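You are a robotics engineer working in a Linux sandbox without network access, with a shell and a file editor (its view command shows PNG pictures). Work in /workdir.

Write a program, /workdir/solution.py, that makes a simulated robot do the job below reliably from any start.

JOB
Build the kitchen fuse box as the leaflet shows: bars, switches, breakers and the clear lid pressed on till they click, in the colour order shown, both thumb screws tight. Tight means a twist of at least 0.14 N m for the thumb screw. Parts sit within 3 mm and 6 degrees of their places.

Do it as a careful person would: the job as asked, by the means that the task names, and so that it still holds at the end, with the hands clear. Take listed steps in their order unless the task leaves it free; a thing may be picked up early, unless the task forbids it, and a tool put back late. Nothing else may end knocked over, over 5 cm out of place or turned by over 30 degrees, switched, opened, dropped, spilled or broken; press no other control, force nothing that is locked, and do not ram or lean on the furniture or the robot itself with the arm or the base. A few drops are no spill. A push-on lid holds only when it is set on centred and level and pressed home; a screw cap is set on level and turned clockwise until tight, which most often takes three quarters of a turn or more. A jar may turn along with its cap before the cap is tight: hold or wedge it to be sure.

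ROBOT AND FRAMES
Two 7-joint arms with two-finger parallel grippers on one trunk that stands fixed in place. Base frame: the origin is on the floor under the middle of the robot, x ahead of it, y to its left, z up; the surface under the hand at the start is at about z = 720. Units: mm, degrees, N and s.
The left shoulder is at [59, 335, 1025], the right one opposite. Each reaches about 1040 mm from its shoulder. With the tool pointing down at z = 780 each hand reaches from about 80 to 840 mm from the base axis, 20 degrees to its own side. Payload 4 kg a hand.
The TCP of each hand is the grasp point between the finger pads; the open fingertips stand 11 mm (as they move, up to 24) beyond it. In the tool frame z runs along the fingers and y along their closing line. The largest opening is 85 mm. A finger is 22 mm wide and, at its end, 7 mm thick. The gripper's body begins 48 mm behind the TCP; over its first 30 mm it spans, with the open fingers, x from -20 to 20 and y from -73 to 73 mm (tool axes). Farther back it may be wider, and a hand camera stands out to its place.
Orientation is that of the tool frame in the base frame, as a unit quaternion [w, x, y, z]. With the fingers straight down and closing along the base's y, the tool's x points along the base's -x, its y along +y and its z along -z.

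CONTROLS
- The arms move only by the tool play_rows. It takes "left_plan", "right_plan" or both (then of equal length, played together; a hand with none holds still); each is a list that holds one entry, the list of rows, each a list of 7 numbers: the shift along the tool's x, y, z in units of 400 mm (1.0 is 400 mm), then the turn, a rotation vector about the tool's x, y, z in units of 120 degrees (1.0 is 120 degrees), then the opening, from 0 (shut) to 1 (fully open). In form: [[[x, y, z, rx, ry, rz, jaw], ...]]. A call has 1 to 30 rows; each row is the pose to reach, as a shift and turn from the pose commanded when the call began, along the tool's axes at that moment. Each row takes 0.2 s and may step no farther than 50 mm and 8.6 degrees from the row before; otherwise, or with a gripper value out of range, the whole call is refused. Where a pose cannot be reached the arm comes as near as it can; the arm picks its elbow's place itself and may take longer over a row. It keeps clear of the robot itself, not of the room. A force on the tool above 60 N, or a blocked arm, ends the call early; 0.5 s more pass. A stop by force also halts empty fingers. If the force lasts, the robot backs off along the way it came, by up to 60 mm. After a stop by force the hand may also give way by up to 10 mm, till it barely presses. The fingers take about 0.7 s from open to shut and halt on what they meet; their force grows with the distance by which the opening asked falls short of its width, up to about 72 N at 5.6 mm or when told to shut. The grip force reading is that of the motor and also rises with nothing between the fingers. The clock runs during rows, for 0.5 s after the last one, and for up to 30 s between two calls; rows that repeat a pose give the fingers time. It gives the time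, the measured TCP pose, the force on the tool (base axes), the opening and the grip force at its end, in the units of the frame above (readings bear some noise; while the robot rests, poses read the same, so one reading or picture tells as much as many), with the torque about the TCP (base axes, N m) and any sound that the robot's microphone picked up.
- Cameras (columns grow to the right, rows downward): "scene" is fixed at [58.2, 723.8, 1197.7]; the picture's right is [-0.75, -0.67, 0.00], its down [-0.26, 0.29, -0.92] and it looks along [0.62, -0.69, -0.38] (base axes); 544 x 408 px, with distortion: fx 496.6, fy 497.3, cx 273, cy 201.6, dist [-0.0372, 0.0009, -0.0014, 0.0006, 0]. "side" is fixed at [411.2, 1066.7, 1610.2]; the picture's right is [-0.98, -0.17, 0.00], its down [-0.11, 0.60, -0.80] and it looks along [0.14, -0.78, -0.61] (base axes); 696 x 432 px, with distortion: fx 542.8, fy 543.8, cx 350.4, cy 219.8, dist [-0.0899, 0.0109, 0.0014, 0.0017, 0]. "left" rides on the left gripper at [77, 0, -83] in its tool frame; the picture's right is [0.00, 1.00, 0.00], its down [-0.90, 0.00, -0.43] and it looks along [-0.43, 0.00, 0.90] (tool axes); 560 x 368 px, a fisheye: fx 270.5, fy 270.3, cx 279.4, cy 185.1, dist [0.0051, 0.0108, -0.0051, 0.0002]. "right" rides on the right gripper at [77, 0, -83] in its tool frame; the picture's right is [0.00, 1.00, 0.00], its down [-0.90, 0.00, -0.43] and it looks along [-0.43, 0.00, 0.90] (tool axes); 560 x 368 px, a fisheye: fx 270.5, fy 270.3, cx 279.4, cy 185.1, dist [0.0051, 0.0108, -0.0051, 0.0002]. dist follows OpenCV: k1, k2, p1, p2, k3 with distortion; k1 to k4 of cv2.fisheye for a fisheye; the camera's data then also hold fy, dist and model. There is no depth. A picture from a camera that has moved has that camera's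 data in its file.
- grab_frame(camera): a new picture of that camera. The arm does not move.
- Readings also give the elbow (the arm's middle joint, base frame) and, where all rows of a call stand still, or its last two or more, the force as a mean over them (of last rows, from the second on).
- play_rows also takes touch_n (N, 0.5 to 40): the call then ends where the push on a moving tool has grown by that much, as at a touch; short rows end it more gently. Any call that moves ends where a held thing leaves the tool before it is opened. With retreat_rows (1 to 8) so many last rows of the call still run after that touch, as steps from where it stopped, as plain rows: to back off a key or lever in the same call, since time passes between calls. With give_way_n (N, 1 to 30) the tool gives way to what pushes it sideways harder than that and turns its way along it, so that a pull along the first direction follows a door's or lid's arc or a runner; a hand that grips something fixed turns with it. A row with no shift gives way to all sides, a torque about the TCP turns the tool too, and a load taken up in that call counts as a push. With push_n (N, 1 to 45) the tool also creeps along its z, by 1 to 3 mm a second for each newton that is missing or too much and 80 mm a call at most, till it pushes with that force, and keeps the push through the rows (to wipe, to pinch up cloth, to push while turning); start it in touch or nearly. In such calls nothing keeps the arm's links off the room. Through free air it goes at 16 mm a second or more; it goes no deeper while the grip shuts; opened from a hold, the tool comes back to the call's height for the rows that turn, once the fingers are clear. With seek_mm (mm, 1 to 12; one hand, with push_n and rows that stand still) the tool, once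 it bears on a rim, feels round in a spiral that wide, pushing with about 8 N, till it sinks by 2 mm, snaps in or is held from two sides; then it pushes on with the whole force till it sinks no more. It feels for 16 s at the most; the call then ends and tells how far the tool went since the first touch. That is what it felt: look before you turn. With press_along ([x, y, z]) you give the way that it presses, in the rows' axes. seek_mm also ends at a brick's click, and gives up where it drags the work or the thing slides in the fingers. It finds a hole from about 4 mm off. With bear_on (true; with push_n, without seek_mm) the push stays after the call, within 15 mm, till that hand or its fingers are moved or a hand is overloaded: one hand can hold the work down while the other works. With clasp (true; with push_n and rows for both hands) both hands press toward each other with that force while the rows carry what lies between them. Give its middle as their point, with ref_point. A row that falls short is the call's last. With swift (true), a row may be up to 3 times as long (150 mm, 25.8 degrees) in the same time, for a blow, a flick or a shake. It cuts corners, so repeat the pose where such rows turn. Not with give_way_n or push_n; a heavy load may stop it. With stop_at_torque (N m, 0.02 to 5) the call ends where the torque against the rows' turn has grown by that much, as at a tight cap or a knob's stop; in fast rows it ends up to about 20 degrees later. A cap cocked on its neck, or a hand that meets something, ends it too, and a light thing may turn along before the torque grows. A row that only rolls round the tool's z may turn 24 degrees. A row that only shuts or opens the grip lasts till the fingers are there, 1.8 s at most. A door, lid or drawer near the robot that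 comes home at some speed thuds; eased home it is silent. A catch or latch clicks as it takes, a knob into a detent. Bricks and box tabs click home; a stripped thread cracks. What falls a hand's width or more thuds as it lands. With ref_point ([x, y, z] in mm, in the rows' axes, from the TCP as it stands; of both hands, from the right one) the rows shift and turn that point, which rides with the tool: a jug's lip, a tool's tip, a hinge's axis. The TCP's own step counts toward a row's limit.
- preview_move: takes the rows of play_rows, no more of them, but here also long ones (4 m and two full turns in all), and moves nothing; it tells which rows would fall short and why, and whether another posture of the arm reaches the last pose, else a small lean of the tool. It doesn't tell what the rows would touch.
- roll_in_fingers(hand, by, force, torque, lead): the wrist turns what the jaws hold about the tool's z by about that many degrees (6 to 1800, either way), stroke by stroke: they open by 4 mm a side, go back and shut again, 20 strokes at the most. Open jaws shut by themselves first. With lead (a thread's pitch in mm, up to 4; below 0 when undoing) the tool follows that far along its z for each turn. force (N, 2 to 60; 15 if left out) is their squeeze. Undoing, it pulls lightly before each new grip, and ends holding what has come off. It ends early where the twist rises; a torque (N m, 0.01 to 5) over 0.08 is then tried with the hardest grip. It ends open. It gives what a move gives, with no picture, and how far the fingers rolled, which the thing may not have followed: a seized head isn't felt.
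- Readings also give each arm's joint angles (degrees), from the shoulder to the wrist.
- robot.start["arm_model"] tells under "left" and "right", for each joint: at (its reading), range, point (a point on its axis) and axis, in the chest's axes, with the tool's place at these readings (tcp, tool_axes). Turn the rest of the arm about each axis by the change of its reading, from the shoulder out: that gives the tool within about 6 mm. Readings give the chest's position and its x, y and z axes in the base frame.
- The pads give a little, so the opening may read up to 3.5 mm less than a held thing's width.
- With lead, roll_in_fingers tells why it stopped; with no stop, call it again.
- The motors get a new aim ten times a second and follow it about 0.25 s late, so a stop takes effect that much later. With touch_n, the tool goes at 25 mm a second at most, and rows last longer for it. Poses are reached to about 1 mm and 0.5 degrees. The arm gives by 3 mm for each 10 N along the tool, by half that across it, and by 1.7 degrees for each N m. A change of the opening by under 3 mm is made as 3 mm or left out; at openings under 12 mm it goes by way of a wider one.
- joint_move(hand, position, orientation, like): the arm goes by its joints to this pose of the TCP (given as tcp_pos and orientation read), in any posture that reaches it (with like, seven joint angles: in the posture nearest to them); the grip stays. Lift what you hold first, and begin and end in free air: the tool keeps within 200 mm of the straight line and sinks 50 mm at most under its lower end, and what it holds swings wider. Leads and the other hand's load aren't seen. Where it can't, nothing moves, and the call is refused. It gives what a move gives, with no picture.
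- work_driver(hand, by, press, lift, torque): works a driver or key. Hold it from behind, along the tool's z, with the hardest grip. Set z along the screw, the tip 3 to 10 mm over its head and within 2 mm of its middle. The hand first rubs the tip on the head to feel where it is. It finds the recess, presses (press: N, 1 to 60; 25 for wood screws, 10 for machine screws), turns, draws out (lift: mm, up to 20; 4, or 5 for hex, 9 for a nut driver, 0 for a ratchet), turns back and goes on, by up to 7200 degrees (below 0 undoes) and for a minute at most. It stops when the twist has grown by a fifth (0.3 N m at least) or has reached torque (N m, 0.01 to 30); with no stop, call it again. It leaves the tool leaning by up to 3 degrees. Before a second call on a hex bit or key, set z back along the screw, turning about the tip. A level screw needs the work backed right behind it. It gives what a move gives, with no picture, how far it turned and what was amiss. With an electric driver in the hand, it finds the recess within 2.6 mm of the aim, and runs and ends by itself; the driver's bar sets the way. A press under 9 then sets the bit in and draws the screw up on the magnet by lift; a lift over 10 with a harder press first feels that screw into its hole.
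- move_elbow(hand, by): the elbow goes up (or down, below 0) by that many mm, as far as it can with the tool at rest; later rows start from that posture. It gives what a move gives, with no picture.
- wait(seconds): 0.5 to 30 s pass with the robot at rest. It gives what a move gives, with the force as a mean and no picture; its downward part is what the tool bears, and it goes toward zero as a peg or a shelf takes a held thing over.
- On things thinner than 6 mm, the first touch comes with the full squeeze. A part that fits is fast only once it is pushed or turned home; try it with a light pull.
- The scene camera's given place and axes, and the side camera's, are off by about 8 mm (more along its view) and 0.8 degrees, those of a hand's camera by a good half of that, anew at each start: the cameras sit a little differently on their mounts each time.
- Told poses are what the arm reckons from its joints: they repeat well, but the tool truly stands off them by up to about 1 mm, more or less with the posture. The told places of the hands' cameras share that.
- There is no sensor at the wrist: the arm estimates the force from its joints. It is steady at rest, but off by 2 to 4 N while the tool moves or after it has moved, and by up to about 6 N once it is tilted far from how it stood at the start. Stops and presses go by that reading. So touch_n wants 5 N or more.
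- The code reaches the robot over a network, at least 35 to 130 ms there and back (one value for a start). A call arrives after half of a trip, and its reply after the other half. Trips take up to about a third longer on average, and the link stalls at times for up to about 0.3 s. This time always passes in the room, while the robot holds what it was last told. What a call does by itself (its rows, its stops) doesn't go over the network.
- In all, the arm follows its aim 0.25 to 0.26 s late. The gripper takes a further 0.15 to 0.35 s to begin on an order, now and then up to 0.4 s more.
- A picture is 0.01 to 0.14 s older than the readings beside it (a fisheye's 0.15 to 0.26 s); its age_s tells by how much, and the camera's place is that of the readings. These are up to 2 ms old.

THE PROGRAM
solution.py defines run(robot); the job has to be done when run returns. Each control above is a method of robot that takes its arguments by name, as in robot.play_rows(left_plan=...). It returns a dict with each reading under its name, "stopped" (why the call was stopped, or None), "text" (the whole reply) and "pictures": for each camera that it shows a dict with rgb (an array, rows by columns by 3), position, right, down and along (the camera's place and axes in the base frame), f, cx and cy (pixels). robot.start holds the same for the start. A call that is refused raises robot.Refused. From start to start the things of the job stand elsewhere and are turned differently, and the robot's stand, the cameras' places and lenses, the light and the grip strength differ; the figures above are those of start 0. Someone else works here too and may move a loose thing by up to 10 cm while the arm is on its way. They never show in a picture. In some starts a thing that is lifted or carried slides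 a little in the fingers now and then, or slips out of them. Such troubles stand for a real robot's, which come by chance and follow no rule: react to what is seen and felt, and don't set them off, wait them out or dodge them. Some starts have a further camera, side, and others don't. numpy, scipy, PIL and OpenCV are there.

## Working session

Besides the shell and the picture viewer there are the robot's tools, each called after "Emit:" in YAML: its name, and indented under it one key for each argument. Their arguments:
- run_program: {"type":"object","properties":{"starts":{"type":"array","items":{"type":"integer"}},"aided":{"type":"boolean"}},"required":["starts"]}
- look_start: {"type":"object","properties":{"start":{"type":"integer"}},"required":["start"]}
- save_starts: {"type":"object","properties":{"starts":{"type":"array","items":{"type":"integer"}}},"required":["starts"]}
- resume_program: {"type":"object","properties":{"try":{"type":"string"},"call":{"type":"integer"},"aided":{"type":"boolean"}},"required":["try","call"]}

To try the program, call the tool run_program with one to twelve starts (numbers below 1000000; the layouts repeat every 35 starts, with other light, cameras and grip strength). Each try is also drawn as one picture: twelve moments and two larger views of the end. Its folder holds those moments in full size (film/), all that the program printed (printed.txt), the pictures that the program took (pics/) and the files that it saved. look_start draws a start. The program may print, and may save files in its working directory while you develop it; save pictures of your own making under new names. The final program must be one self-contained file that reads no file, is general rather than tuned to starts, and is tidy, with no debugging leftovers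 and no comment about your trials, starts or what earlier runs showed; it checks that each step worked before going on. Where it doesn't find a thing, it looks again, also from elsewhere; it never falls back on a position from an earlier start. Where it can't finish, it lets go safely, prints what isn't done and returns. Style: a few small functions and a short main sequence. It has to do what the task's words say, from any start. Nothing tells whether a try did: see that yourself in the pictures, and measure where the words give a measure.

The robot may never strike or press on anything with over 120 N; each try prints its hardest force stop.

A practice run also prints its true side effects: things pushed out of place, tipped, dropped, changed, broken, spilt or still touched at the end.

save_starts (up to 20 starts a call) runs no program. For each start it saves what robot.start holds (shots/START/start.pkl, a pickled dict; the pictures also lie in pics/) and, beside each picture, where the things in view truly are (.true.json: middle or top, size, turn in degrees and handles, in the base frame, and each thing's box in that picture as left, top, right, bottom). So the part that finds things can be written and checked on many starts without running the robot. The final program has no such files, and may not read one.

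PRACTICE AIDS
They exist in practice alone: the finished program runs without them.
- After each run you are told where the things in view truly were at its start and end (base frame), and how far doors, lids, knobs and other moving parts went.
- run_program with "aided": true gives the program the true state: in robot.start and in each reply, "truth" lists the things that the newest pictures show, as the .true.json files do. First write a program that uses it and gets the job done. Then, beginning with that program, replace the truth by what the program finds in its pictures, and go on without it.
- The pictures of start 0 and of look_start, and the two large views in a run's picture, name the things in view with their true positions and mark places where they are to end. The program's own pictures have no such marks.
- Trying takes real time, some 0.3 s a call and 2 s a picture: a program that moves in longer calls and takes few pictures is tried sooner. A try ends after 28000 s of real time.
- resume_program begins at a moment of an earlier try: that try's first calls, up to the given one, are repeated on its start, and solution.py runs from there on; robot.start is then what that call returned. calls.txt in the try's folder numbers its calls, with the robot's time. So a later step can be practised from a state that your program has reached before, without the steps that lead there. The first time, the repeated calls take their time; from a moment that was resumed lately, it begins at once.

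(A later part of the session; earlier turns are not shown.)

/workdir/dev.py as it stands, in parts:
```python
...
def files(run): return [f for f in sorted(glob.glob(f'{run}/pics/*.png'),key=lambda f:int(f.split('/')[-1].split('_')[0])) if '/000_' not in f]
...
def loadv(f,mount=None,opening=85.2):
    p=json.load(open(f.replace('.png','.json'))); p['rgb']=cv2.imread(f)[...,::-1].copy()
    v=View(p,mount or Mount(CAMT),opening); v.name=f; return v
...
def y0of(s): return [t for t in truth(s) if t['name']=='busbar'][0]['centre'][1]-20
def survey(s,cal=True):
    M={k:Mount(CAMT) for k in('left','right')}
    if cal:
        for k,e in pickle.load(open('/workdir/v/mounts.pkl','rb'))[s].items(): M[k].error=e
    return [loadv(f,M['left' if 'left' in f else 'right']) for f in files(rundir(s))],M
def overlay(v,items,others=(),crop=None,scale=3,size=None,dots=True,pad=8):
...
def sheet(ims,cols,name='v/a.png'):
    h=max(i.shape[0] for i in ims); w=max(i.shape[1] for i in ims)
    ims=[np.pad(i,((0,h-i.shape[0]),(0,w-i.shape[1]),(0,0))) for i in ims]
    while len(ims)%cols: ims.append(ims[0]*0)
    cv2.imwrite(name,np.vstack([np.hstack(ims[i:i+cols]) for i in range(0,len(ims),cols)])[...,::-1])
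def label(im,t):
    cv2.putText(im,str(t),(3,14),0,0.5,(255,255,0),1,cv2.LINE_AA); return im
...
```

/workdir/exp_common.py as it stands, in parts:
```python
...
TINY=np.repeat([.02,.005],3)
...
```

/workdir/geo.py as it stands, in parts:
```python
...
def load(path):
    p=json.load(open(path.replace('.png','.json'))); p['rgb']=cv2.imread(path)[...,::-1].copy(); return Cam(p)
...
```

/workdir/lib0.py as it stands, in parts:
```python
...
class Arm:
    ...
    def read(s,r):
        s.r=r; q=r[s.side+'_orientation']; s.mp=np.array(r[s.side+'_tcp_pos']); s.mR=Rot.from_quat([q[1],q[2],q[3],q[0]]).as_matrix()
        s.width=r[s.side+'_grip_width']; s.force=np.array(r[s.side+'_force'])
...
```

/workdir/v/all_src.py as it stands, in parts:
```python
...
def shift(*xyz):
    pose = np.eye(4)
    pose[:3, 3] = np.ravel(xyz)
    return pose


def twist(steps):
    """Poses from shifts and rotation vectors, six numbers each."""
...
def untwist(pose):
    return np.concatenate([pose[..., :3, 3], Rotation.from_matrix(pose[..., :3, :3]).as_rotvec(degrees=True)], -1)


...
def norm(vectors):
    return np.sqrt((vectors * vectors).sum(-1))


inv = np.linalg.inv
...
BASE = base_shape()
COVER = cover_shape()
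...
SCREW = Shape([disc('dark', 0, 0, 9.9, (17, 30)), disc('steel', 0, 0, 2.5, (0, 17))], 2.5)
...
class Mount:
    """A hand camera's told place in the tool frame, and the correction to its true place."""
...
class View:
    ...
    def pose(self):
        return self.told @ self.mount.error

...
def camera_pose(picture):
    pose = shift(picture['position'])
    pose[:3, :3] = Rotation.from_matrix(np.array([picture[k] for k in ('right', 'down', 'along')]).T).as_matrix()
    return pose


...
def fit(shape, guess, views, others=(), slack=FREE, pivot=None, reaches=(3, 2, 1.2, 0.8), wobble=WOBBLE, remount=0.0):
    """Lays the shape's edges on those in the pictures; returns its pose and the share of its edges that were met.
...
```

```bash
cd /workdir; for s in 2 1; do sed 's/stopped in row[^[]*/STOP /' runs/013_start$s/printed.txt | cut -c1-230; echo; done
```

```text
y0 -40.0 /workdir/runs/013_start2 True
box [707.11 -39.23 733.51   0.02  -0.19  -0.  ] 0.6046628190113092 [array([-2.14,  3.78, -5.89,  0.43,  0.18, -0.28]), array([-0.89, -4.92,  5.33, -0.12,  0.56, -0.11])]
== cable grommet
  refit [541.08 -66.88 731.93   0.     0.13   0.09] 0.67
[39 t98] shut [527.5 -66.7 770.7] F [-1.4  3.7 -1.9] M [-0.53 -0.45 -0.34] w 31.9  
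  inhand vs grasp [ 0.57 -0.07  0.46 -0.05 -0.65 -0.14] 0.38
  servo: dheld [ 0.18  0.38  0.13 -0.   -0.2  -0.15] 0.37 dbox [-0.23  0.34  0.   -0.03  0.01 -0.  ] 0.59 part-seat [ 0.96  0.87 33.52  0.29  0.31  0.47] tool noise [-0.86 -1.98 -0.03]
  servo: dheld [ 0.08  0.2   0.13 -0.    0.01 -0.1 ] 0.41 dbox [ 0.14 -0.05 -0.05 -0.   -0.02  0.  ] 0.59 part-seat [ 0.87  1.37 33.68 -0.22  0.18  0.05] tool noise [-0.97 -1.79  0.02]
[49 t112] touch [776.5 -93.9 791.8] F [ 0.3  0.3 -0.5] M [-0.21 -0.32 -0.14] w 31.9 STOP [ 1.11 -0.85  8.32 -0.25 -0.27  0.02]
[50 t115] push8 [776.7 -93.7 791.7] F [-3.7 -3.4  8. ] M [-0.18 -0.39 -0.12] w 31.9   [ 1.63 -0.57  8.34 -0.11 -0.74 -0.05]
[53 t117] open [776.6 -93.6 791.5] F [-0.5  0.5 -1.8] M [-0.03 -0.3   0.  ] w 48.1  
  final [ 0.23 -0.89  7.64 -0.31  0.17 -0.19] 0.54 [([505.0, 118.0, 725.0], -79.0, 90), ([540.0, -4.0, 746.0], -90.0, 0), ([790.0, -95.0, 757.0], -90.0, 0)]
[59 t126] ptouch [785.8 -94.7 797.6] F [ 0.5 -0.2  1.8] M [0.04 0.07 0.12] w 0.0   [ 0.28 -0.45 -2.29 -0.01  0.03  0.37]
[60 t129] press10 [786.3 -94.7 797.3] F [-2.3 -1.1 10.2] M [-0.02  0.03  0.09] w 0.0   [ 0.78 -0.45 -2.59  0.02 -0.45  0.26]
[61 t132] press20 [786.3 -94.6 797.2] F [-7.6 -2.9 20.4] M [-0.07  0.12  0.08] w 0.0   [ 0.78 -0.35 -2.69  0.02 -0.81  0.26]
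[62 t135] press30 [786.9 -94.6 797.1] F [-12.   -5.5  29.6] M [-0.13  0.16  0.14] w 0.0   [ 1.38 -0.35 -2.79  0.02 -1.06  0.26]
[63 t137] open [787.5 -94.9 796.9] F [-0.6 -0.2  0.4] M [ 0.04 -0.23 -0.02] w 48.1  
  final [-1.49 -0.29 -0.69 -0.47  3.35  0.11] 0.81 [([505.0, 118.0, 725.0], -79.0, 90), ([540.0, -4.0, 746.0], -90.0, 0), ([791.0, -95.0, 757.0], -90.0, 0)]
== cable grommet
  refit [540.89  -2.66 731.88   0.01   0.17  -0.2 ] 0.65
[74 t150] shut [527.2  -2.8 770.3] F [-2.   2.  -0.1] M [-0.23 -0.44 -0.15] w 31.9  
  inhand vs grasp [ 0.54 -0.12  0.09 -0.23 -0.59  0.24] 0.44
  servo: dheld [ 0.23  0.05  0.56  0.14  0.15 -0.13] 0.52 dbox [ 0.03  0.88  0.28 -0.04 -0.01  0.13] 0.62 part-seat [ 2.98  0.26 34.05  0.18 -0.48 -0.13] tool noise [-0.82 -1.96 -0.2 ]
  servo: dheld [ 0.4   0.44 -0.22  0.01  0.5  -0.23] 0.38 dbox [ 0.02  0.16 -0.14 -0.01  0.04 -0.01] 0.61 part-seat [ 2.55  1.71 34.57 -0.11 -0.56  0.58] tool noise [-0.9  -2.11 -0.  ]
[84 t163] touch [777.3 -38.5 792. ] F [-1.6 -0.6  0.1] M [-0.1  -0.39  0.04] w 31.9 STOP [ 2.08 -0.57  9.25  0.2  -0.46 -0.05]
[85 t181] push10 [775.3 -38.7 791.3] F [ 0.2 -3.8  6.1] M [ 0.15 -0.56  0.8 ] w 31.9  the right tool went since the first touch: [-1.6, 0.1, -0.6] [ 1.44 -0.86  9.13  0.12 -2.53 -0.19]
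[88 t183] open [775.3 -38.8 791.1] F [-1.8 -0.1 -1.3] M [-0.01 -0.6   0.02] w 48.1  
  final [ 1.8  -0.57  8.52  0.42 -3.32 -0.28] 0.4 [([505.0, 118.0, 725.0], -79.0, 90), ([790.0, -39.0, 757.0], -90.0, 0), ([790.0, -94.0, 757.0], -90.0, 0)]
[94 t192] ptouch [785.5 -39.5 797.6] F [-1.2  1.3 -0.1] M [-0.07 -0.27 -0.03] w 0.0   [-0.02 -0.25 -2.3  -0.09  0.03 -0.14]
[95 t195] press10 [786.  -39.5 797.3] F [-5.3 -0.6 10.3] M [-0.07 -0.26 -0.01] w 0.0   [ 0.48 -0.25 -2.6   0.02 -0.45 -0.1 ]
[96 t198] press20 [786.1 -39.4 797.2] F [-10.3  -2.6  20.3] M [-0.14 -0.17  0.  ] w 0.0   [ 0.58 -0.15 -2.7  -0.06 -0.7  -0.25]
[97 t200] press30 [786.5 -39.3 797.1] F [-15.4  -4.8  30.1] M [-0.18 -0.11  0.03] w 0.0   [ 0.98 -0.05 -2.8   0.02 -1.17 -0.1 ]
[98 t203] open [787.3 -39.1 796.3] F [-1.9  1.4 -1.5] M [-0.02 -0.45 -0.06] w 48.7  
  final [-0.09 -0.28 -0.97 -0.44  0.79  0.21] 0.59 [([505.0, 118.0, 725.0], -79.0, 90), ([790.0, -40.0, 757.0], -90.0, 0), ([790.0, -95.0, 757.0], -90.0, 0)]
== busbar
  refit [583.4  -19.1  732.46  -0.04  -0.04   0.03] 0.72
[109 t222] shut [583.6 -18.8 763. ] F [0.3 0.5 1.7] M [-0.01  0.13  0.07] w 11.9  
  inhand vs grasp [-1.13  1.71 -1.06  0.17 -0.38  0.42] 0.64
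  servo: dheld [ 0.12 -0.08  0.03  0.1  -0.09  0.11] 0.61 dbox [ 0.72  1.5   0.26 -0.04 -0.1   0.06] 0.64 part-seat [-1.67  0.24 13.57  0.24  0.1  -0.46] tool noise [ 0.37 -1.66  0.43]
  servo: dheld [-0.05  0.04  0.05  0.12 -0.02 -0.04] 0.58 dbox [ 0.01 -0.14  0.34 -0.02  0.01  0.02] 0.63 part-seat [-0.07  1.85 13.38  0.24  0.2   0.08] tool noise [ 0.37 -1.46  0.03]
[119 t233] touch [653.8  -9.1 773.1] F [-1.4 -0.5  2.7] M [-0.21 -0.15  0.13] w 11.9 STOP [ 0.65 -0.31  6.71  0.25 -0.11 -0.05]
[120 t236] push10 [654.   -9.3 772.6] F [-4.1 -2.4  9.1] M [ 0.24 -0.09 -0.12] w 11.9   [ 0.69 -0.34  6.2   0.57  0.22  0.12]
[121 t239] push20 [654.6 -10.6 769.1] F [-8.6 -6.8 19.1] M [ 0.33  0.05 -0.03] w 11.9   [ 1.32 -1.52  2.69  0.81  0.14 -0.04]
[122 t242] push30 [654.8 -10.5 769.1] F [-11.1  -8.5  29.4] M [0.18 0.19 0.01] w 11.9   [ 1.52 -1.58  2.7   0.49  0.14 -0.04]
[123 t245] push45 [655.  -10.5 769. ] F [-17.5 -12.2  44.4] M [-0.04  0.35 -0.03] w 11.9   [ 1.77 -1.62  2.6   0.41  0.05  0.12]
[126 t248] open [655.1 -10.2 769.1] F [-1.4  1.3  1.2] M [-0.07 -0.26  0.08] w 29.6  
  final [-0.38 -0.57  0.43 -0.88  0.47 -0.19] 0.52 [([664.0, -11.0, 746.0], -90.0, 0)]
== main switch
  refit [ 756.35 -223.52  733.14   -0.08    0.07   -0.13] 0.75
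[138 t268] shut [ 755.9 -226.2  807.5] F [-3.   0.5  0.3] M [ 0.06 -0.53 -0.16] w 44.7  
  inhand vs grasp [-1.36  0.92 -0.86 -0.01 -0.25  0.35] 0.56
  servo: dheld [ 0.01  0.04 -0.05 -0.07  0.09 -0.14] 0.61 dbox [ 1.27  1.24  0.06 -0.07  0.01  0.01] 0.72 part-seat [-1.22  0.77 10.01  0.49 -0.37 -0.04] tool noise [-0.05 -1.67  0.05]
  servo: dheld [ 0.01  0.    0.01 -0.05 -0.01 -0.01] 0.61 dbox [-0.32  0.41 -0.38 -0.03  0.02  0.01] 0.71 part-seat [ 0.62  1.48 10.4  -0.14 -0.14 -0.04] tool noise [ 0.38 -1.53  0.36]
[148 t279] touch [ 706.7 -122.6  814.3] F [-2.5  0.1 -0.4] M [-0.06 -0.19 -0.17] w 44.7 STOP [ 0.39 -0.38  1.26 -0.16 -0.06 -0.08]
[149 t282] push10 [ 707.2 -122.7  814.2] F [-5.4 -0.9  8. ] M [-0.11  0.   -0.15] w 44.7   [ 0.79 -0.58  1.15 -0.24  0.02 -0.07]
[150 t285] push20 [ 707.2 -122.5  814.1] F [-6.1 -2.9 17.8] M [-0.14  0.36 -0.07] w 44.7   [ 0.8  -0.4   1.05 -0.25  0.01  0.01]
[151 t288] push30 [ 707.2 -123.3  813. ] F [-10.5  -4.   27.4] M [-0.27  0.57 -0.17] w 44.7  heard: snap [ 0.6  -0.97 -0.05 -0.08  0.16  0.11]
[152 t291] push45 [ 707.5 -123.4  812.9] F [-17.   -6.5  42.9] M [-0.27  0.82 -0.13] w 44.7   [ 0.9  -0.87 -0.14  0.08  0.16  0.11]
[155 t295] open [ 707.6 -123.5  812.9] F [-0.9  0.7  0.2] M [-0.12  0.03 -0.16] w 62.3  
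  final [-0.02  0.54  0.33 -0.3   0.02  0.08] 0.71 [([708.0, -122.0, 776.0], -90.0, 0)]
== earth leakage switch
  refit [ 654.87 -348.63  733.24   -0.01    0.06   -0.04] 0.7
[166 t308] shut [ 655.3 -350.6  807.2] F [-2.5  1.   1.3] M [-0.27 -0.22 -0.14] w 44.7  
  inhand vs grasp [-1.36  1.54 -1.   -0.37 -0.21  0.18] 0.63
  servo: dheld [0.03 0.09 0.06 0.1  0.01 0.12] 0.62 dbox [ 1.69  1.29  0.28 -0.1  -0.03  0.16] 0.68 part-seat [-1.13  0.6  67.39  0.09 -0.01 -0.04] tool noise [ 0.71 -1.49 -0.16]
  servo: dheld [ 0.08 -0.01 -0.06  0.05 -0.06 -0.01] 0.62 dbox [ 0.05 -0.25 -0.02 -0.08 -0.01  0.02] 0.69 part-seat [ 0.96  2.85 68.12  0.13  0.03 -0.04] tool noise [ 0.51 -1.2  -0.05]
[176 t322] touch [708.2 -83.4 814.1] F [-1.4  0.   0.7] M [-0.03 -0.03 -0.01] w 44.7 STOP [ 0.7   1.66  0.96  0.06  0.09 -0.06]
[177 t339] push30 [704.9 -86.2 814.1] F [ 5.2 -0.1  6.1] M [ 0.02 -0.29 -0.06] w 44.7  the right tool went since the first touch: [-3.4, -2.8, 0.1] [-0.44  0.29  1.06  1.21 -1.59 -0.93]
[178 t356] push45 [711.  -86.5 813.8] F [-6.8  2.8  4.7] M [0.05 0.22 0.54] w 44.7  the right tool went since the first touch: [5.9, -0.4, -0.1] [ 0.42  0.12  0.69  1.28  2.51 -1.7 ]
[181 t360] open [711.  -86.8 814.2] F [-1.   1.  -0.7] M [-0.07 -0.01 -0.06] w 62.3  
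  final [-1.17  0.66  3.77 -0.22  3.19 -1.31] 0.38 [([707.0, -86.0, 777.0], -91.0, 0)]
== purple breaker
  refit [ 756.41 -414.5   732.09   -0.04   -0.     -0.09] 0.7
[192 t374] shut [ 756.2 -416.4  805.8] F [-1.8  1.2  0.6] M [-0.09 -0.28 -0.14] w 44.7  
  inhand vs grasp [-0.37  1.16 -0.99 -0.18 -0.23 -0.03] 0.5
  servo: dheld [ 0.22  0.09 -0.5   0.09  0.12  0.15] 0.64 dbox [ 1.99  0.45  0.1  -0.09  0.02 -0.24] 0.71 part-seat [-2.42  1.25 68.69  0.47  0.32 -0.05] tool noise [ 0.39 -1.46  0.07]
  servo: dheld [ 0.11 -0.03 -0.11  0.02 -0.07 -0.05] 0.64 dbox [-0.19  0.06  0.06 -0.03 -0.02 -0.02] 0.7 part-seat [-0.68  1.33 67.42 -0.31  0.03  0.5 ] tool noise [ 0.7  -1.45  0.1 ]
[202 t388] touch [707.8 -58.5 812.7] F [-3.3 -1.9  3. ] M [ 0.09 -0.05 -0.01] w 44.7   [ 0.78 -0.28  0.92 -0.35 -0.1   0.05]
[203 t391] push10 [707.8 -58.6 812.6] F [-3.4 -2.6  7.8] M [ 0.05  0.06 -0.01] w 44.7   [ 0.96 -0.19  0.83 -0.19 -0.24 -0.13]
[204 t394] push20 [708.2 -58.5 812.4] F [-8.6 -5.1 19.8] M [-0.07  0.42 -0.02] w 44.7   [ 1.06 -0.19  0.62 -0.27  0.   -0.1 ]
[205 t397] push30 [707.8 -58.8 811.7] F [-13.7  -8.4  28.9] M [ 0.09  0.23 -0.01] w 44.7  heard: snap [ 0.66 -0.49 -0.08 -0.27  0.   -0.1 ]
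[206 t400] push45 [707.9 -58.7 811.6] F [-19.5 -11.   44.1] M [-0.26  0.69  0.03] w 44.7   [ 0.87 -0.27 -0.18 -0.18 -0.09 -0.03]
[209 t404] open [707.9 -58.7 811.6] F [-1.6 -1.4 -0.4] M [ 0.14 -0.15 -0.04] w 62.1  
  final [ 0.05  0.29  0.72  0.67  0.06 -0.06] 0.58 [([708.0, -58.0, 776.0], -90.0, 0)]

y0 110.0 /workdir/runs/013_start1 True
box [706.67 110.29 731.7   -0.02  -0.01   0.05] 0.6574829253883883 [array([-0.17,  0.08, -4.28,  0.11, -0.11,  0.37]), array([ 5.7 ,  3.4 , -9.86, -0.5 , -0.01,  0.27])]
== fuse box cover
  refit [707.65 392.96 732.65  -0.12   0.29   0.09] 0.62
[39 t98] shut [754.5 399.2 777.2] F [-1.5 -1.4  2.2] M [ 0.16  0.09 -0.05] w 11.9  
  inhand vs grasp [-1.48 -0.83 -0.48  0.42 -0.12  0.07] 0.53
  servo: dheld [-0.43 -0.12 -0.05 -0.14  0.08 -0.1 ] 0.53 dbox [ 0.85 -0.24 -0.46  0.    0.    0.04] 0.61 part-seat [ 0.41 -1.15 22.67 -0.15  0.15 -0.04] tool noise [-0.8   1.32 -0.19]
  servo: dheld [-0.05 -0.22  0.15 -0.16  0.02  0.01] 0.52 dbox [ 0.36 -0.16 -0.31 -0.    0.   -0.01] 0.61 part-seat [ 0.47 -1.08 22.74 -0.18  0.29 -0.09] tool noise [-0.82  1.43 -0.09]
[49 t110] touch [753.4 114.8 817.9] F [-0.8  2.   0.4] M [ 0.03 -0.07  0.16] w 11.9 STOP [-0.12  0.81  2.21  0.16  0.27  0.04]
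[50 t113] push10 [753.9 115.  817.2] F [-3.3  4.1  9. ] M [-0.15  0.33  0.13] w 11.9   [ 0.57  0.99  1.31  0.09  0.02 -0.01]
[51 t116] push25 [754.  115.  817.1] F [-11.2   6.6  25. ] M [0.07 0.44 0.15] w 11.9   [ 0.8   0.91  1.09  0.08 -0.13  0.1 ]
[54 t119] open [754.  115.  817.2] F [-0.4 -0.2  0.8] M [-0.03  0.03  0.15] w 29.9  
  final [ 0.67 -0.46  1.13 -0.31  0.21  0.05] 0.57 [([708.0, 109.0, 789.0], -90.0, 0)]
  refit [553.3   25.74 732.75  -0.     0.01  -0.04] 0.56
[66 t138] shut [553.4  25.9 776.9] F [-1.  -0.9 -0.8] M [ 0.16 -0.01 -0.03] w 20.2  
  inhand vs grasp [-0.28  0.16 -0.58 -0.1   0.18 -0.  ] 0.38
  servo: dheld [ 0.04  0.   -0.14 -0.01  0.15 -0.  ] 0.43 dbox [ 0.88  0.32  0.33 -0.03  0.   -0.08] 0.71 part-seat [-1.17  1.82 23.97 -0.02 -0.05 -0.02] tool noise [-0.23 -2.22 -0.21]
  servo: dheld [ 0.07  0.09 -0.24 -0.02  0.1  -0.  ] 0.41 dbox [ 0.07  0.32 -0.03 -0.05 -0.   -0.  ] 0.74 part-seat [ 0.88  1.61 24.38  0.03 -0.13 -0.03] tool noise [-0.09 -2.43 -0.24]
[75 t148] touch [643.5   5.8 826.4] F [ 0.4 -1.2 -1.1] M [0.24 0.36 0.11] w 20.2 STOP [-0.25 -1.07  9.25 -0.43  0.06 -0.01]
[78 t158] seek [643.    5.2 826.5] F [ 0.4 -0.8  0. ] M [-0.02  0.23 -0.08] w 20.2 STOP [-0.5, -0.6, -0.1] | stopped in row 10 (right hand): it sank and bears again, or is held from two sides; the commanded pose is now the measure
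[81 t192] roll [641.7   4.5 825.9] F [ 0.5 -1.9 -1.6] M [0.42 0.22 0.07] w 28.8  fingers rolled: 360.0 | strokes: 4 [-1.08 -1.41  8.75  0.84 -1.23 -0.01]
[83 t225] roll [641.6   4.8 824.8] F [ 1.9 -0.4 -1.2] M [ 0.18  0.26 -0.16] w 29.2  fingers rolled: 360.0 | strokes: 4 [-1.47 -0.46  7.65  1.71 -0.85  0.23]
[85 t259] roll [642.1   5.4 823.5] F [-1.  -0.9  0. ] M [ 0.25 -0.03 -0.12] w 29.2  fingers rolled: 360.0 | strokes: 4 [-1.14  0.11  6.35  1.66 -0.62 -0.01]
[87 t293] roll [642.4   4.6 823.1] F [ 1.1 -1.3 -0.3] M [ 0.35  0.26 -0.15] w 29.2  fingers rolled: 360.0 | strokes: 4 [-0.87 -0.52  5.95  1.89 -0.58 -0.01]
[89 t328] roll [641.9   4.9 823. ] F [-1.3  0.5 -2.1] M [-0.04 -0.09 -0.16] w 29.2  fingers rolled: 360.0 | strokes: 4 [-1.17 -0.37  5.85  1.7  -0.85 -0.71]
[91 t362] roll [642.9   4.7 822.1] F [0.3 0.  0.5] M [-0.01  0.16  0.05] w 29.2  fingers rolled: 360.0 | strokes: 4 [-0.08 -0.55  4.95  1.72 -0.96 -0.82]
[93 t374] roll [642.9   4.7 822.2] F [-1.3  0.1 -0.5] M [ 0.05 -0.12  0.  ] w 29.2 the twist at the wrist rose to the torque asked for fingers rolled: 2.0 | strokes: 2 | stopped: the twist at the wrist rose to the torque asked for
== lid
[105 t394] shut [565.4 395.4 767.9] F [-0.4 -1.8  2.2] M [ 0.44 -0.02  0.14] w 53.6  
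  inhand vs grasp [ 1.46 -0.88 -0.43  0.07 -0.91  0.29] 0.58
  servo: dheld [-0.43 -0.09 -0.63  0.14  0.21 -0.36] 0.49 dbox [ 0.  0.  0. -0. -0. -0.] 0.0 part-seat [ 0.13 -1.08 17.99 -0.31  0.26  0.09] tool noise [-0.15  1.39 -0.19]
  servo: dheld [-0.27  0.02 -0.31  0.    0.19  0.01] 0.5 dbox [ 0.  0.  0. -0. -0. -0.] 0.0 part-seat [ 0.25 -0.77 18.51 -0.51  0.24  0.09] tool noise [-0.17  1.3  -0.18]
[115 t407] touch [706.4 111.5 828.2] F [-0.8 -1.2  1.4] M [ 0.3  -0.18 -0.01] w 53.6 STOP [0.27 0.6  3.32 0.28 0.07 0.1 ]
[116 t410] push10 [706.4 111.4 827.8] F [ 0.1 -0.5  9.3] M [ 0.47  0.06 -0.06] w 53.6   [ 0.42  0.64  2.92  0.52 -0.17  0.14]
[117 t412] push20 [707.1 111.5 827.6] F [-3.5  1.2 19.4] M [ 0.52  0.25 -0.06] w 53.6   [ 1.17  0.7   2.72  0.44 -0.25  0.15]
[118 t416] push30 [706.8 111.8 826.8] F [-10.    3.8  30. ] M [ 0.52  0.37 -0.04] w 53.3  heard: snap [ 0.87  1.    1.92  0.44 -0.25  0.15]
[119 t418] push45 [707.  111.8 826.7] F [-15.8   6.2  44. ] M [ 0.4   0.58 -0.06] w 53.3   [ 1.03  0.75  1.82  0.04 -0.19 -0.02]
[122 t421] open [707.  111.8 826.6] F [ 0.2 -0.9  1.8] M [ 0.15  0.03 -0.02] w 66.2  
  final [ 0.88  0.92  5.54  0.37 -0.52 -0.  ] 0.51 []
```

View /workdir/runs/013_start1/film.png

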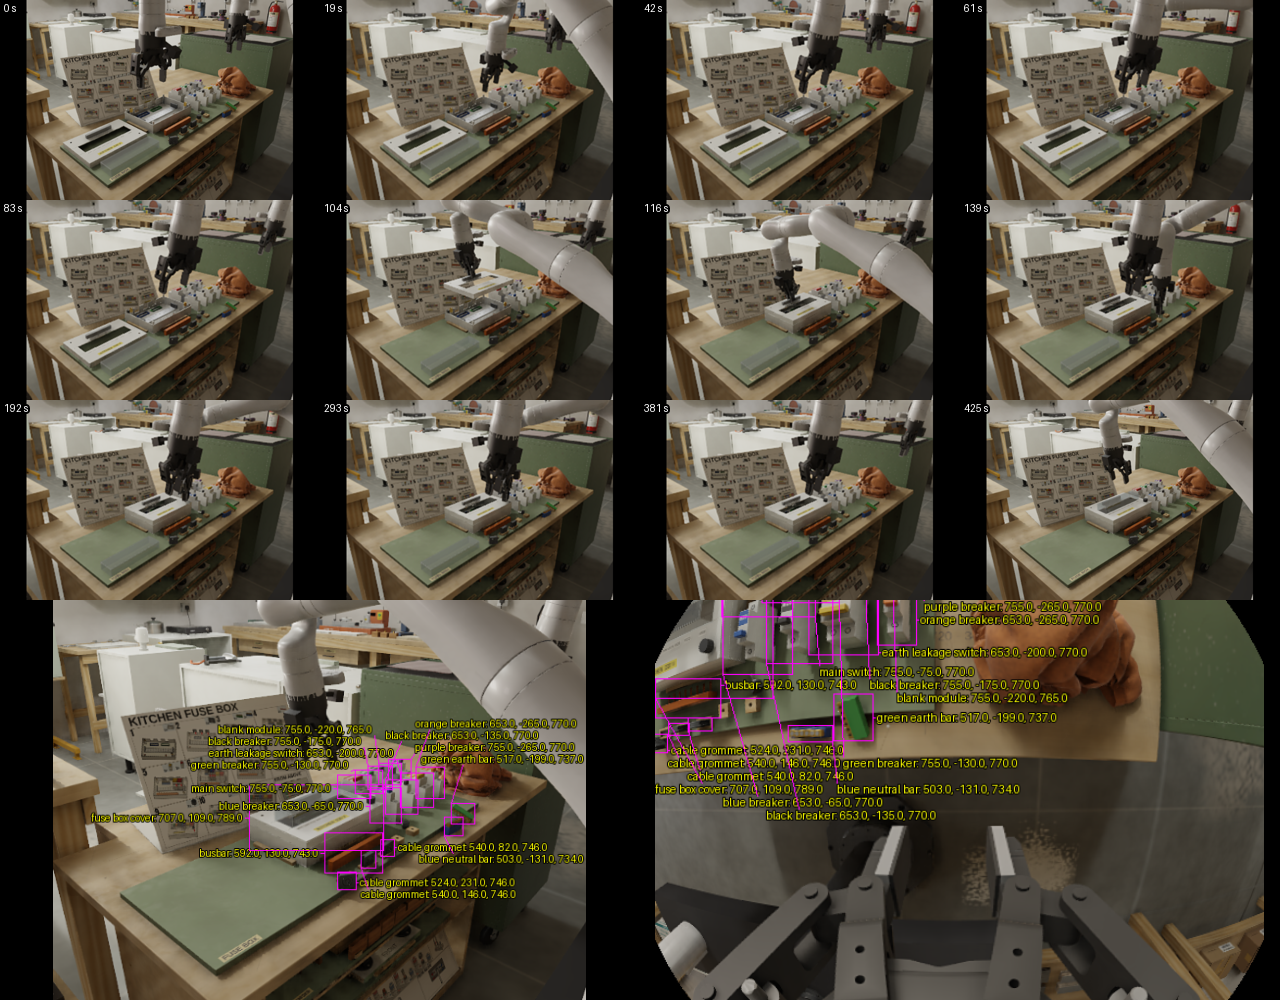

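```bash
cd /workdir; cat > t6.py <<'EOF'
exec(open('/workdir/dev.py').read())
def rp(r,side):
    T=shift(r[side+'_tcp_pos']); T[:3,:3]=Rotation.from_quat(np.roll(r[side+'_orientation'],-1)).as_matrix(); return T
for run in ('011_start0','012_start0','013_start1','013_start2'):
    log=pickle.load(open(f'runs/{run}/log.pkl','rb'))
    for side in('left','right'):
        A=[];B=[];rot=[]
        for p,c in zip(log,log[1:]):
            if c[1]=='grab_frame' and side in c[4] and side+'_tcp_pos' in p[3] and p[1]=='play_rows':
                T=rp(p[3],side); C=camera_pose(c[4][side]); A.append(np.c_[T[:3,:3],-np.eye(3)]); B.append(C[:3,3]-T[:3,3]); rot.append(untwist(inv(T)@C)[3:])
        if len(A)<3: continue
        A=np.vstack(A);B=np.concatenate(B); w=np.diag([0,0,0,.3,.3,.3]); x=np.linalg.lstsq(np.r_[A,w],np.r_[B,np.zeros(6)],rcond=None)[0]
        print(run,side,len(B)//3,x,(A@x-B).reshape(-1,3).std(0),np.mean(rot,0),np.std(rot,0))
for s in range(0,12):
    d=pickle.load(open(f'shots/{s}/start.pkl','rb'))
    print(s,[untwist(inv(rp(d,k))@camera_pose(d['pictures'][k])) for k in('left','right')])
print([f.split('/')[-1] for f in files('runs/013_start1')])
print([f.split('/')[-1] for f in files('runs/013_start2')])
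EOF
python3 t6.py
```

```text
011_start0 left 14 [ 76.86  -0.08 -82.84  -0.71  -0.25   1.03] [0.15 0.21 0.16] [-19.97 -19.91  88.4 ] [0.05 0.05 0.03]
011_start0 right 13 [ 76.78   0.08 -82.93   0.31  -0.7    0.  ] [0.16 0.08 0.17] [-20.02 -19.96  88.37] [0.06 0.05 0.06]
012_start0 left 7 [ 76.84  -0.34 -81.63  -0.05   0.02  -0.03] [0.23 0.23 0.2 ] [-19.98 -19.88  88.39] [0.05 0.07 0.04]
012_start0 right 14 [ 77.61  -0.34 -82.71   0.03   0.05  -0.01] [0.13 0.19 0.17] [-20.1  -19.98  88.41] [0.05 0.04 0.05]
013_start1 left 17 [ 76.86   0.05 -82.99  -1.37   0.5    1.71] [0.22 0.11 0.13] [-20.02 -19.94  88.34] [0.07 0.07 0.05]
013_start1 right 12 [ 76.71   0.05 -83.    -0.3   -1.15   0.3 ] [0.13 0.12 0.19] [-20.01 -19.98  88.35] [0.05 0.07 0.04]
013_start2 left 5 [ 76.78   0.15 -82.38  -0.85   0.29   0.78] [0.04 0.07 0.2 ] [-19.96 -20.02  88.35] [0.08 0.06 0.05]
013_start2 right 43 [ 76.98   0.02 -83.12  -0.31  -0.88   0.41] [0.19 0.2  0.2 ] [-19.98 -19.94  88.37] [0.09 0.06 0.05]
0 [array([ 75.8 ,   0.66, -81.8 , -19.97, -20.11,  88.31]), array([ 77.1 ,   0.65, -82.7 , -19.95, -20.12,  88.36])]
1 [array([ 75.56,  -0.69, -81.35, -19.92, -20.05,  88.28]), array([ 76.3 ,   1.2 , -82.7 , -19.9 , -19.93,  88.32])]
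2 [array([ 75.8 ,  -0.4 , -81.9 , -20.01, -20.05,  88.36]), array([ 76.43,   0.95, -82.95, -20.02, -19.99,  88.4 ])]
3 [array([ 77.74,   0.79, -81.76, -20.03, -19.87,  88.35]), array([ 77.2 ,  -0.7 , -82.9 , -20.06, -19.95,  88.35])]
4 [array([ 77.3 ,   1.1 , -81.5 , -19.99, -19.97,  88.33]), array([ 77.74,  -0.34, -82.76, -19.95, -19.92,  88.4 ])]
5 [array([ 78.  ,   0.6 , -81.  , -19.96, -19.95,  88.37]), array([ 77.34,  -0.8 , -82.55, -19.92, -19.93,  88.37])]
6 [array([ 77.6 ,   0.1 , -81.8 , -19.97, -19.99,  88.27]), array([ 77.3 ,  -1.12, -82.6 , -20.03, -19.93,  88.24])]
7 [array([ 75.9 ,  -0.3 , -81.9 , -19.96, -19.97,  88.31]), array([ 76.7 ,   0.9 , -82.9 , -19.98, -19.98,  88.36])]
8 [array([ 78.18,   1.08, -80.32, -19.93, -19.96,  88.24]), array([ 78.13,   0.17, -82.96, -19.98, -20.05,  88.24])]
9 [array([ 76.4 ,   1.3 , -81.4 , -19.99, -20.  ,  88.36]), array([ 77.9 ,   0.2 , -82.9 , -19.97, -19.93,  88.39])]
10 [array([ 75.97,  -0.46, -82.  , -19.97, -19.9 ,  88.39]), array([ 76.63,   0.7 , -82.85, -20.  , -20.  ,  88.42])]
11 [array([ 75.86,   0.16, -81.65, -19.95, -20.12,  88.35]), array([ 76.83,   0.78, -82.55, -19.92, -20.09,  88.42])]
['004_left.png', '008_left.png', '012_left.png', '016_left.png', '020_left.png', '026_right.png', '030_right.png', '034_right.png', '038_right.png', '042_right.png', '048_left.png', '056_left.png', '061_left.png', '063_left.png', '070_left.png', '074_left.png', '081_right.png', '089_right.png', '092_right.png', '094_right.png', '098_right.png', '102_right.png', '105_right.png', '108_right.png', '111_right.png', '114_right.png', '117_right.png', '120_right.png', '122_right.png', '125_right.png', '130_left.png', '137_left.png', '142_left.png', '144_left.png', '151_left.png', '156_left.png']
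['004_left.png', '008_left.png', '012_left.png', '016_left.png', '020_left.png', '026_right.png', '030_right.png', '034_right.png', '038_right.png', '042_right.png', '048_right.png', '056_right.png', '061_right.png', '063_right.png', '068_right.png', '073_right.png', '085_right.png', '090_right.png', '098_right.png', '102_right.png', '104_right.png', '110_right.png', '114_right.png', '126_right.png', '131_right.png', '138_right.png', '143_right.png', '145_right.png', '153_right.png', '157_right.png', '163_right.png', '171_right.png', '175_right.png', '177_right.png', '185_right.png', '190_right.png', '194_right.png', '201_right.png', '206_right.png', '208_right.png', '214_right.png', '219_right.png', '223_right.png', '230_right.png', '235_right.png', '237_right.png', '245_right.png', '249_right.png']
```

```bash
cd /workdir; cat > crop.py <<'EOF'
import sys,glob,cv2,numpy as np
# crop.py RUN x0 y0 x1 y1 scale cols names..
run=sys.argv[1]; x0,y0,x1,y1=map(int,sys.argv[2:6]); sc=float(sys.argv[6]); cols=int(sys.argv[7]); ims=[]
for n in sys.argv[8:]:
    r=run
    if ':' in n: r,n=n.split(':')
    f=glob.glob(f'runs/{r}/pics/{int(n):03d}_*.png')[0]; im=cv2.resize(cv2.imread(f)[y0:y1,x0:x1],None,fx=sc,fy=sc,interpolation=cv2.INTER_CUBIC)
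    cv2.putText(im,n,(5,20),0,0.6,(0,255,255),2); ims.append(im)
while len(ims)%cols: ims.append(ims[0]*0)
cv2.imwrite('v/a.png',np.vstack([np.hstack(ims[i:i+cols]) for i in range(0,len(ims),cols)]))
EOF
python3 crop.py 013_start1 210 120 350 290 2.5 5 81 89 94 98 105 111 117 120 122 125; cp v/a.png v/b.png; python3 crop.py 013_start2 130 40 430 300 1.6 4 138 145 153 157 61 68 73 90
```

```text
(no output)
```

View /workdir/v/b.png

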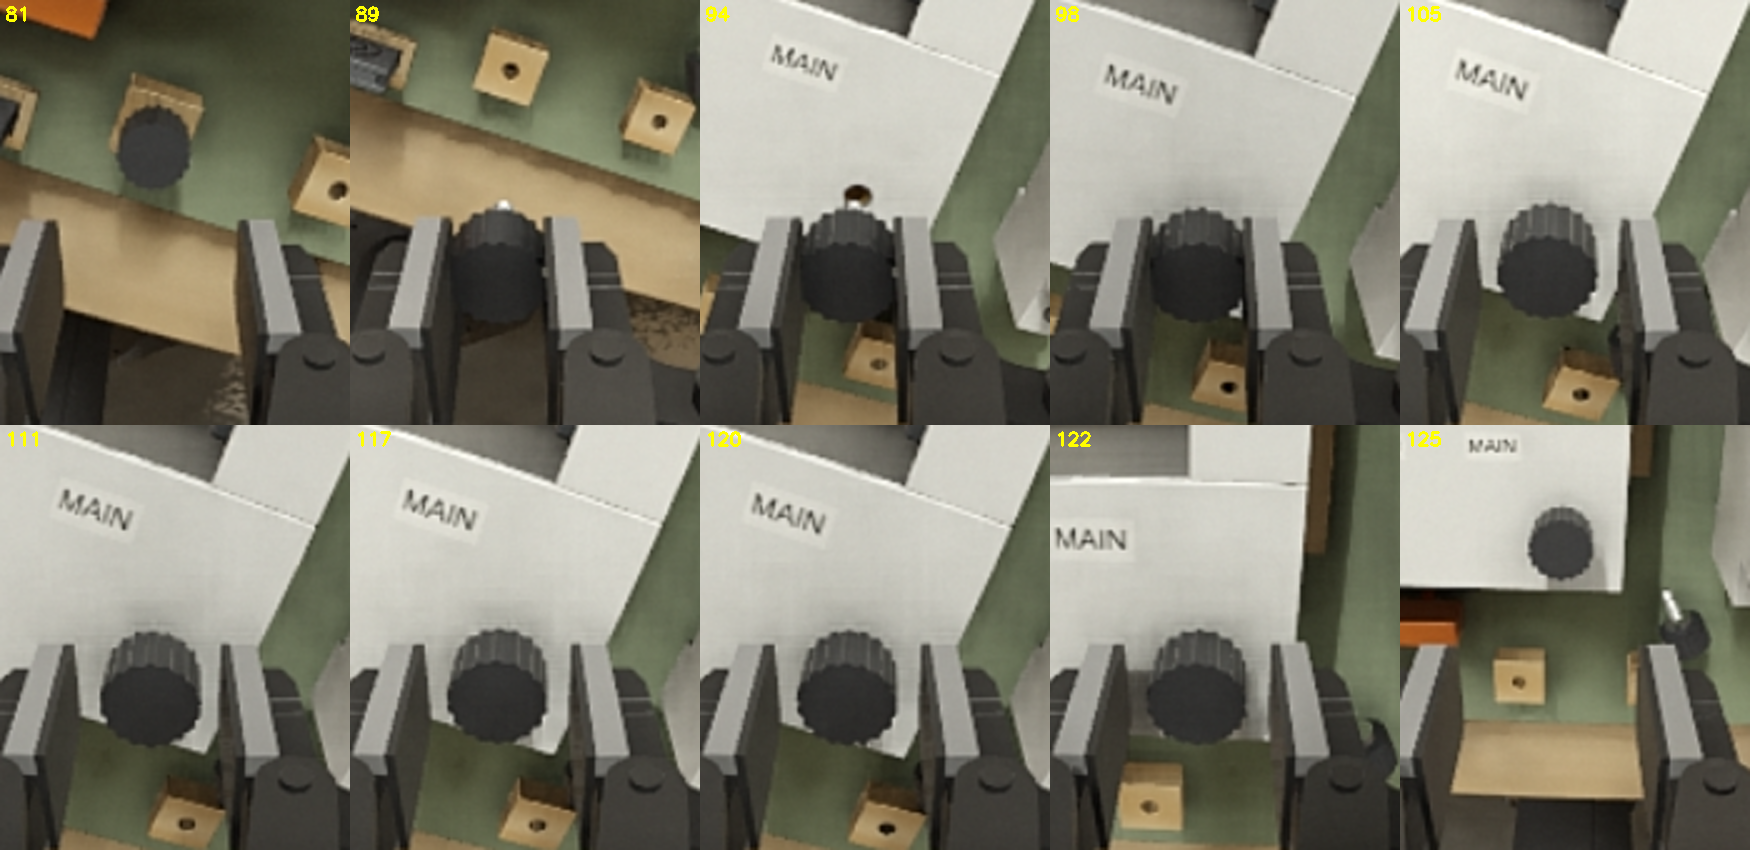

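View /workdir/v/a.png

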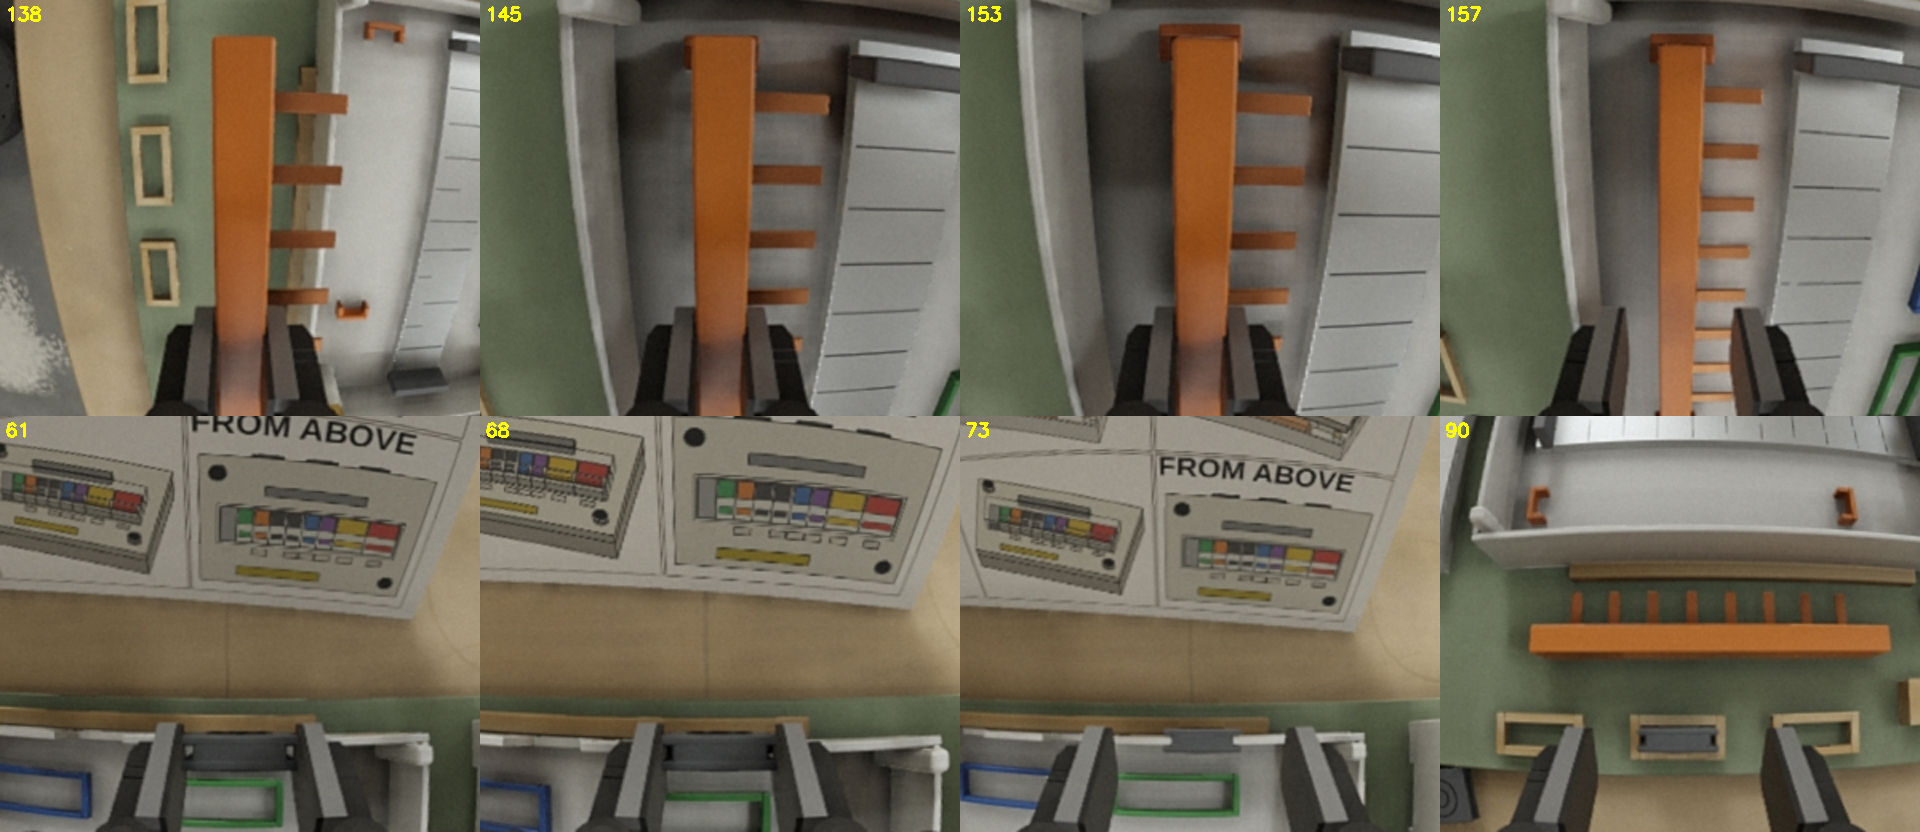

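```bash
cd /workdir; cat > t7.py <<'EOF'
exec(open('/workdir/dev.py').read())
CAMT=twist([76.8,0.05,-83,-20,-19.95,88.36])
M=Mount(CAMT); M.error=twist([5.7,3.4,-9.86,-0.5,-0.01,0.27])
box=shift(707,110,732); TINY=np.repeat([.02,.005],3); ims=[]
for n,op in ((94,20),(98,20),(102,20),(105,29),(108,29),(111,29),(114,29),(117,29),(120,29),(122,29),(125,36)):
    v=loadv(f'runs/013_start1/pics/{n:03d}_right.png',M,op)
    c,q=fit(COVER,box@shift(0,0,40),[v],others=[(BASE,box)],slack=(2,2,1,.2,.2,.5),wobble=TINY)
    best=max((fit(SCREW,c@shift(-64,-105,1.8+h),[v],others=[(COVER,c)],slack=(.3,.3,3,.5,.5,.01) if n>94 else (2,2,3,.5,.5,.01),wobble=TINY) for h in (0,3,6,9,24)),key=lambda r:r[1])
    print(n,untwist(c),round(q,2),untwist(inv(c@shift(-64,-105,1.8))@best[0]),round(best[1],2)); ims.append(overlay(v,[(SCREW,best[0])],size=(250,250)))
sheet(ims,6,'v/b.png')
ims=[]
for s in range(35):
    vs,_=survey(s); y0=y0of(s)
    v=vs[6] if 'right' in vs[6].name else None
    v=min(vs,key=lambda v:norm(v.pose[:3,3]-(740,y0-100,1040)))
    ims.append(label(cv2.resize(v.rgb[:110,120:380].astype(np.uint8),None,fx=1.45,fy=1.45,interpolation=cv2.INTER_CUBIC),s))
sheet(ims,5)
EOF
python3 t7.py
```

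```text
94 [708.34 110.07 772.84  -0.15  -0.03  -0.04] 0.6 [-0.83  0.61 21.31 -0.06  0.04  0.  ] 0.64
98 [707.34 110.9  772.86  -0.2   -0.11  -0.2 ] 0.57 [-0.12  0.01  7.07 -0.01 -0.2  -0.  ] 0.5
102 [707.39 110.54 772.61  -0.19  -0.1   -0.31] 0.57 [-0.17 -0.    6.94  0.01 -0.29 -0.  ] 0.55
105 [707.34 110.73 772.81  -0.15  -0.08  -0.31] 0.58 [-0.16 -0.07  6.32  0.1  -0.24 -0.  ] 0.71
108 [707.29 110.74 772.8   -0.17  -0.08  -0.31] 0.58 [-0.17 -0.07  5.39  0.06 -0.28  0.  ] 0.67
111 [707.44 110.86 772.94  -0.22  -0.1   -0.27] 0.57 [-0.17 -0.08  4.5   0.09 -0.3   0.  ] 0.67
114 [707.64 110.62 772.85  -0.17  -0.1   -0.22] 0.57 [-0.2  -0.09  3.76  0.09 -0.34  0.  ] 0.7
117 [707.34 110.79 772.51  -0.18  -0.11  -0.31] 0.57 [-0.18 -0.06  2.94  0.03 -0.28  0.  ] 0.69
120 [707.52 110.79 772.58  -0.19  -0.1   -0.23] 0.58 [-0.17 -0.09  2.35  0.07 -0.3   0.  ] 0.7
122 [707.77 110.3  772.5   -0.12  -0.01  -0.23] 0.59 [-0.17  0.18  2.55 -0.25 -0.28  0.  ] 0.7
125 [707.36 109.99 772.2   -0.08   0.18  -0.21] 0.69 [-0.14  0.13  2.06 -0.22 -0.18  0.  ] 0.63
```

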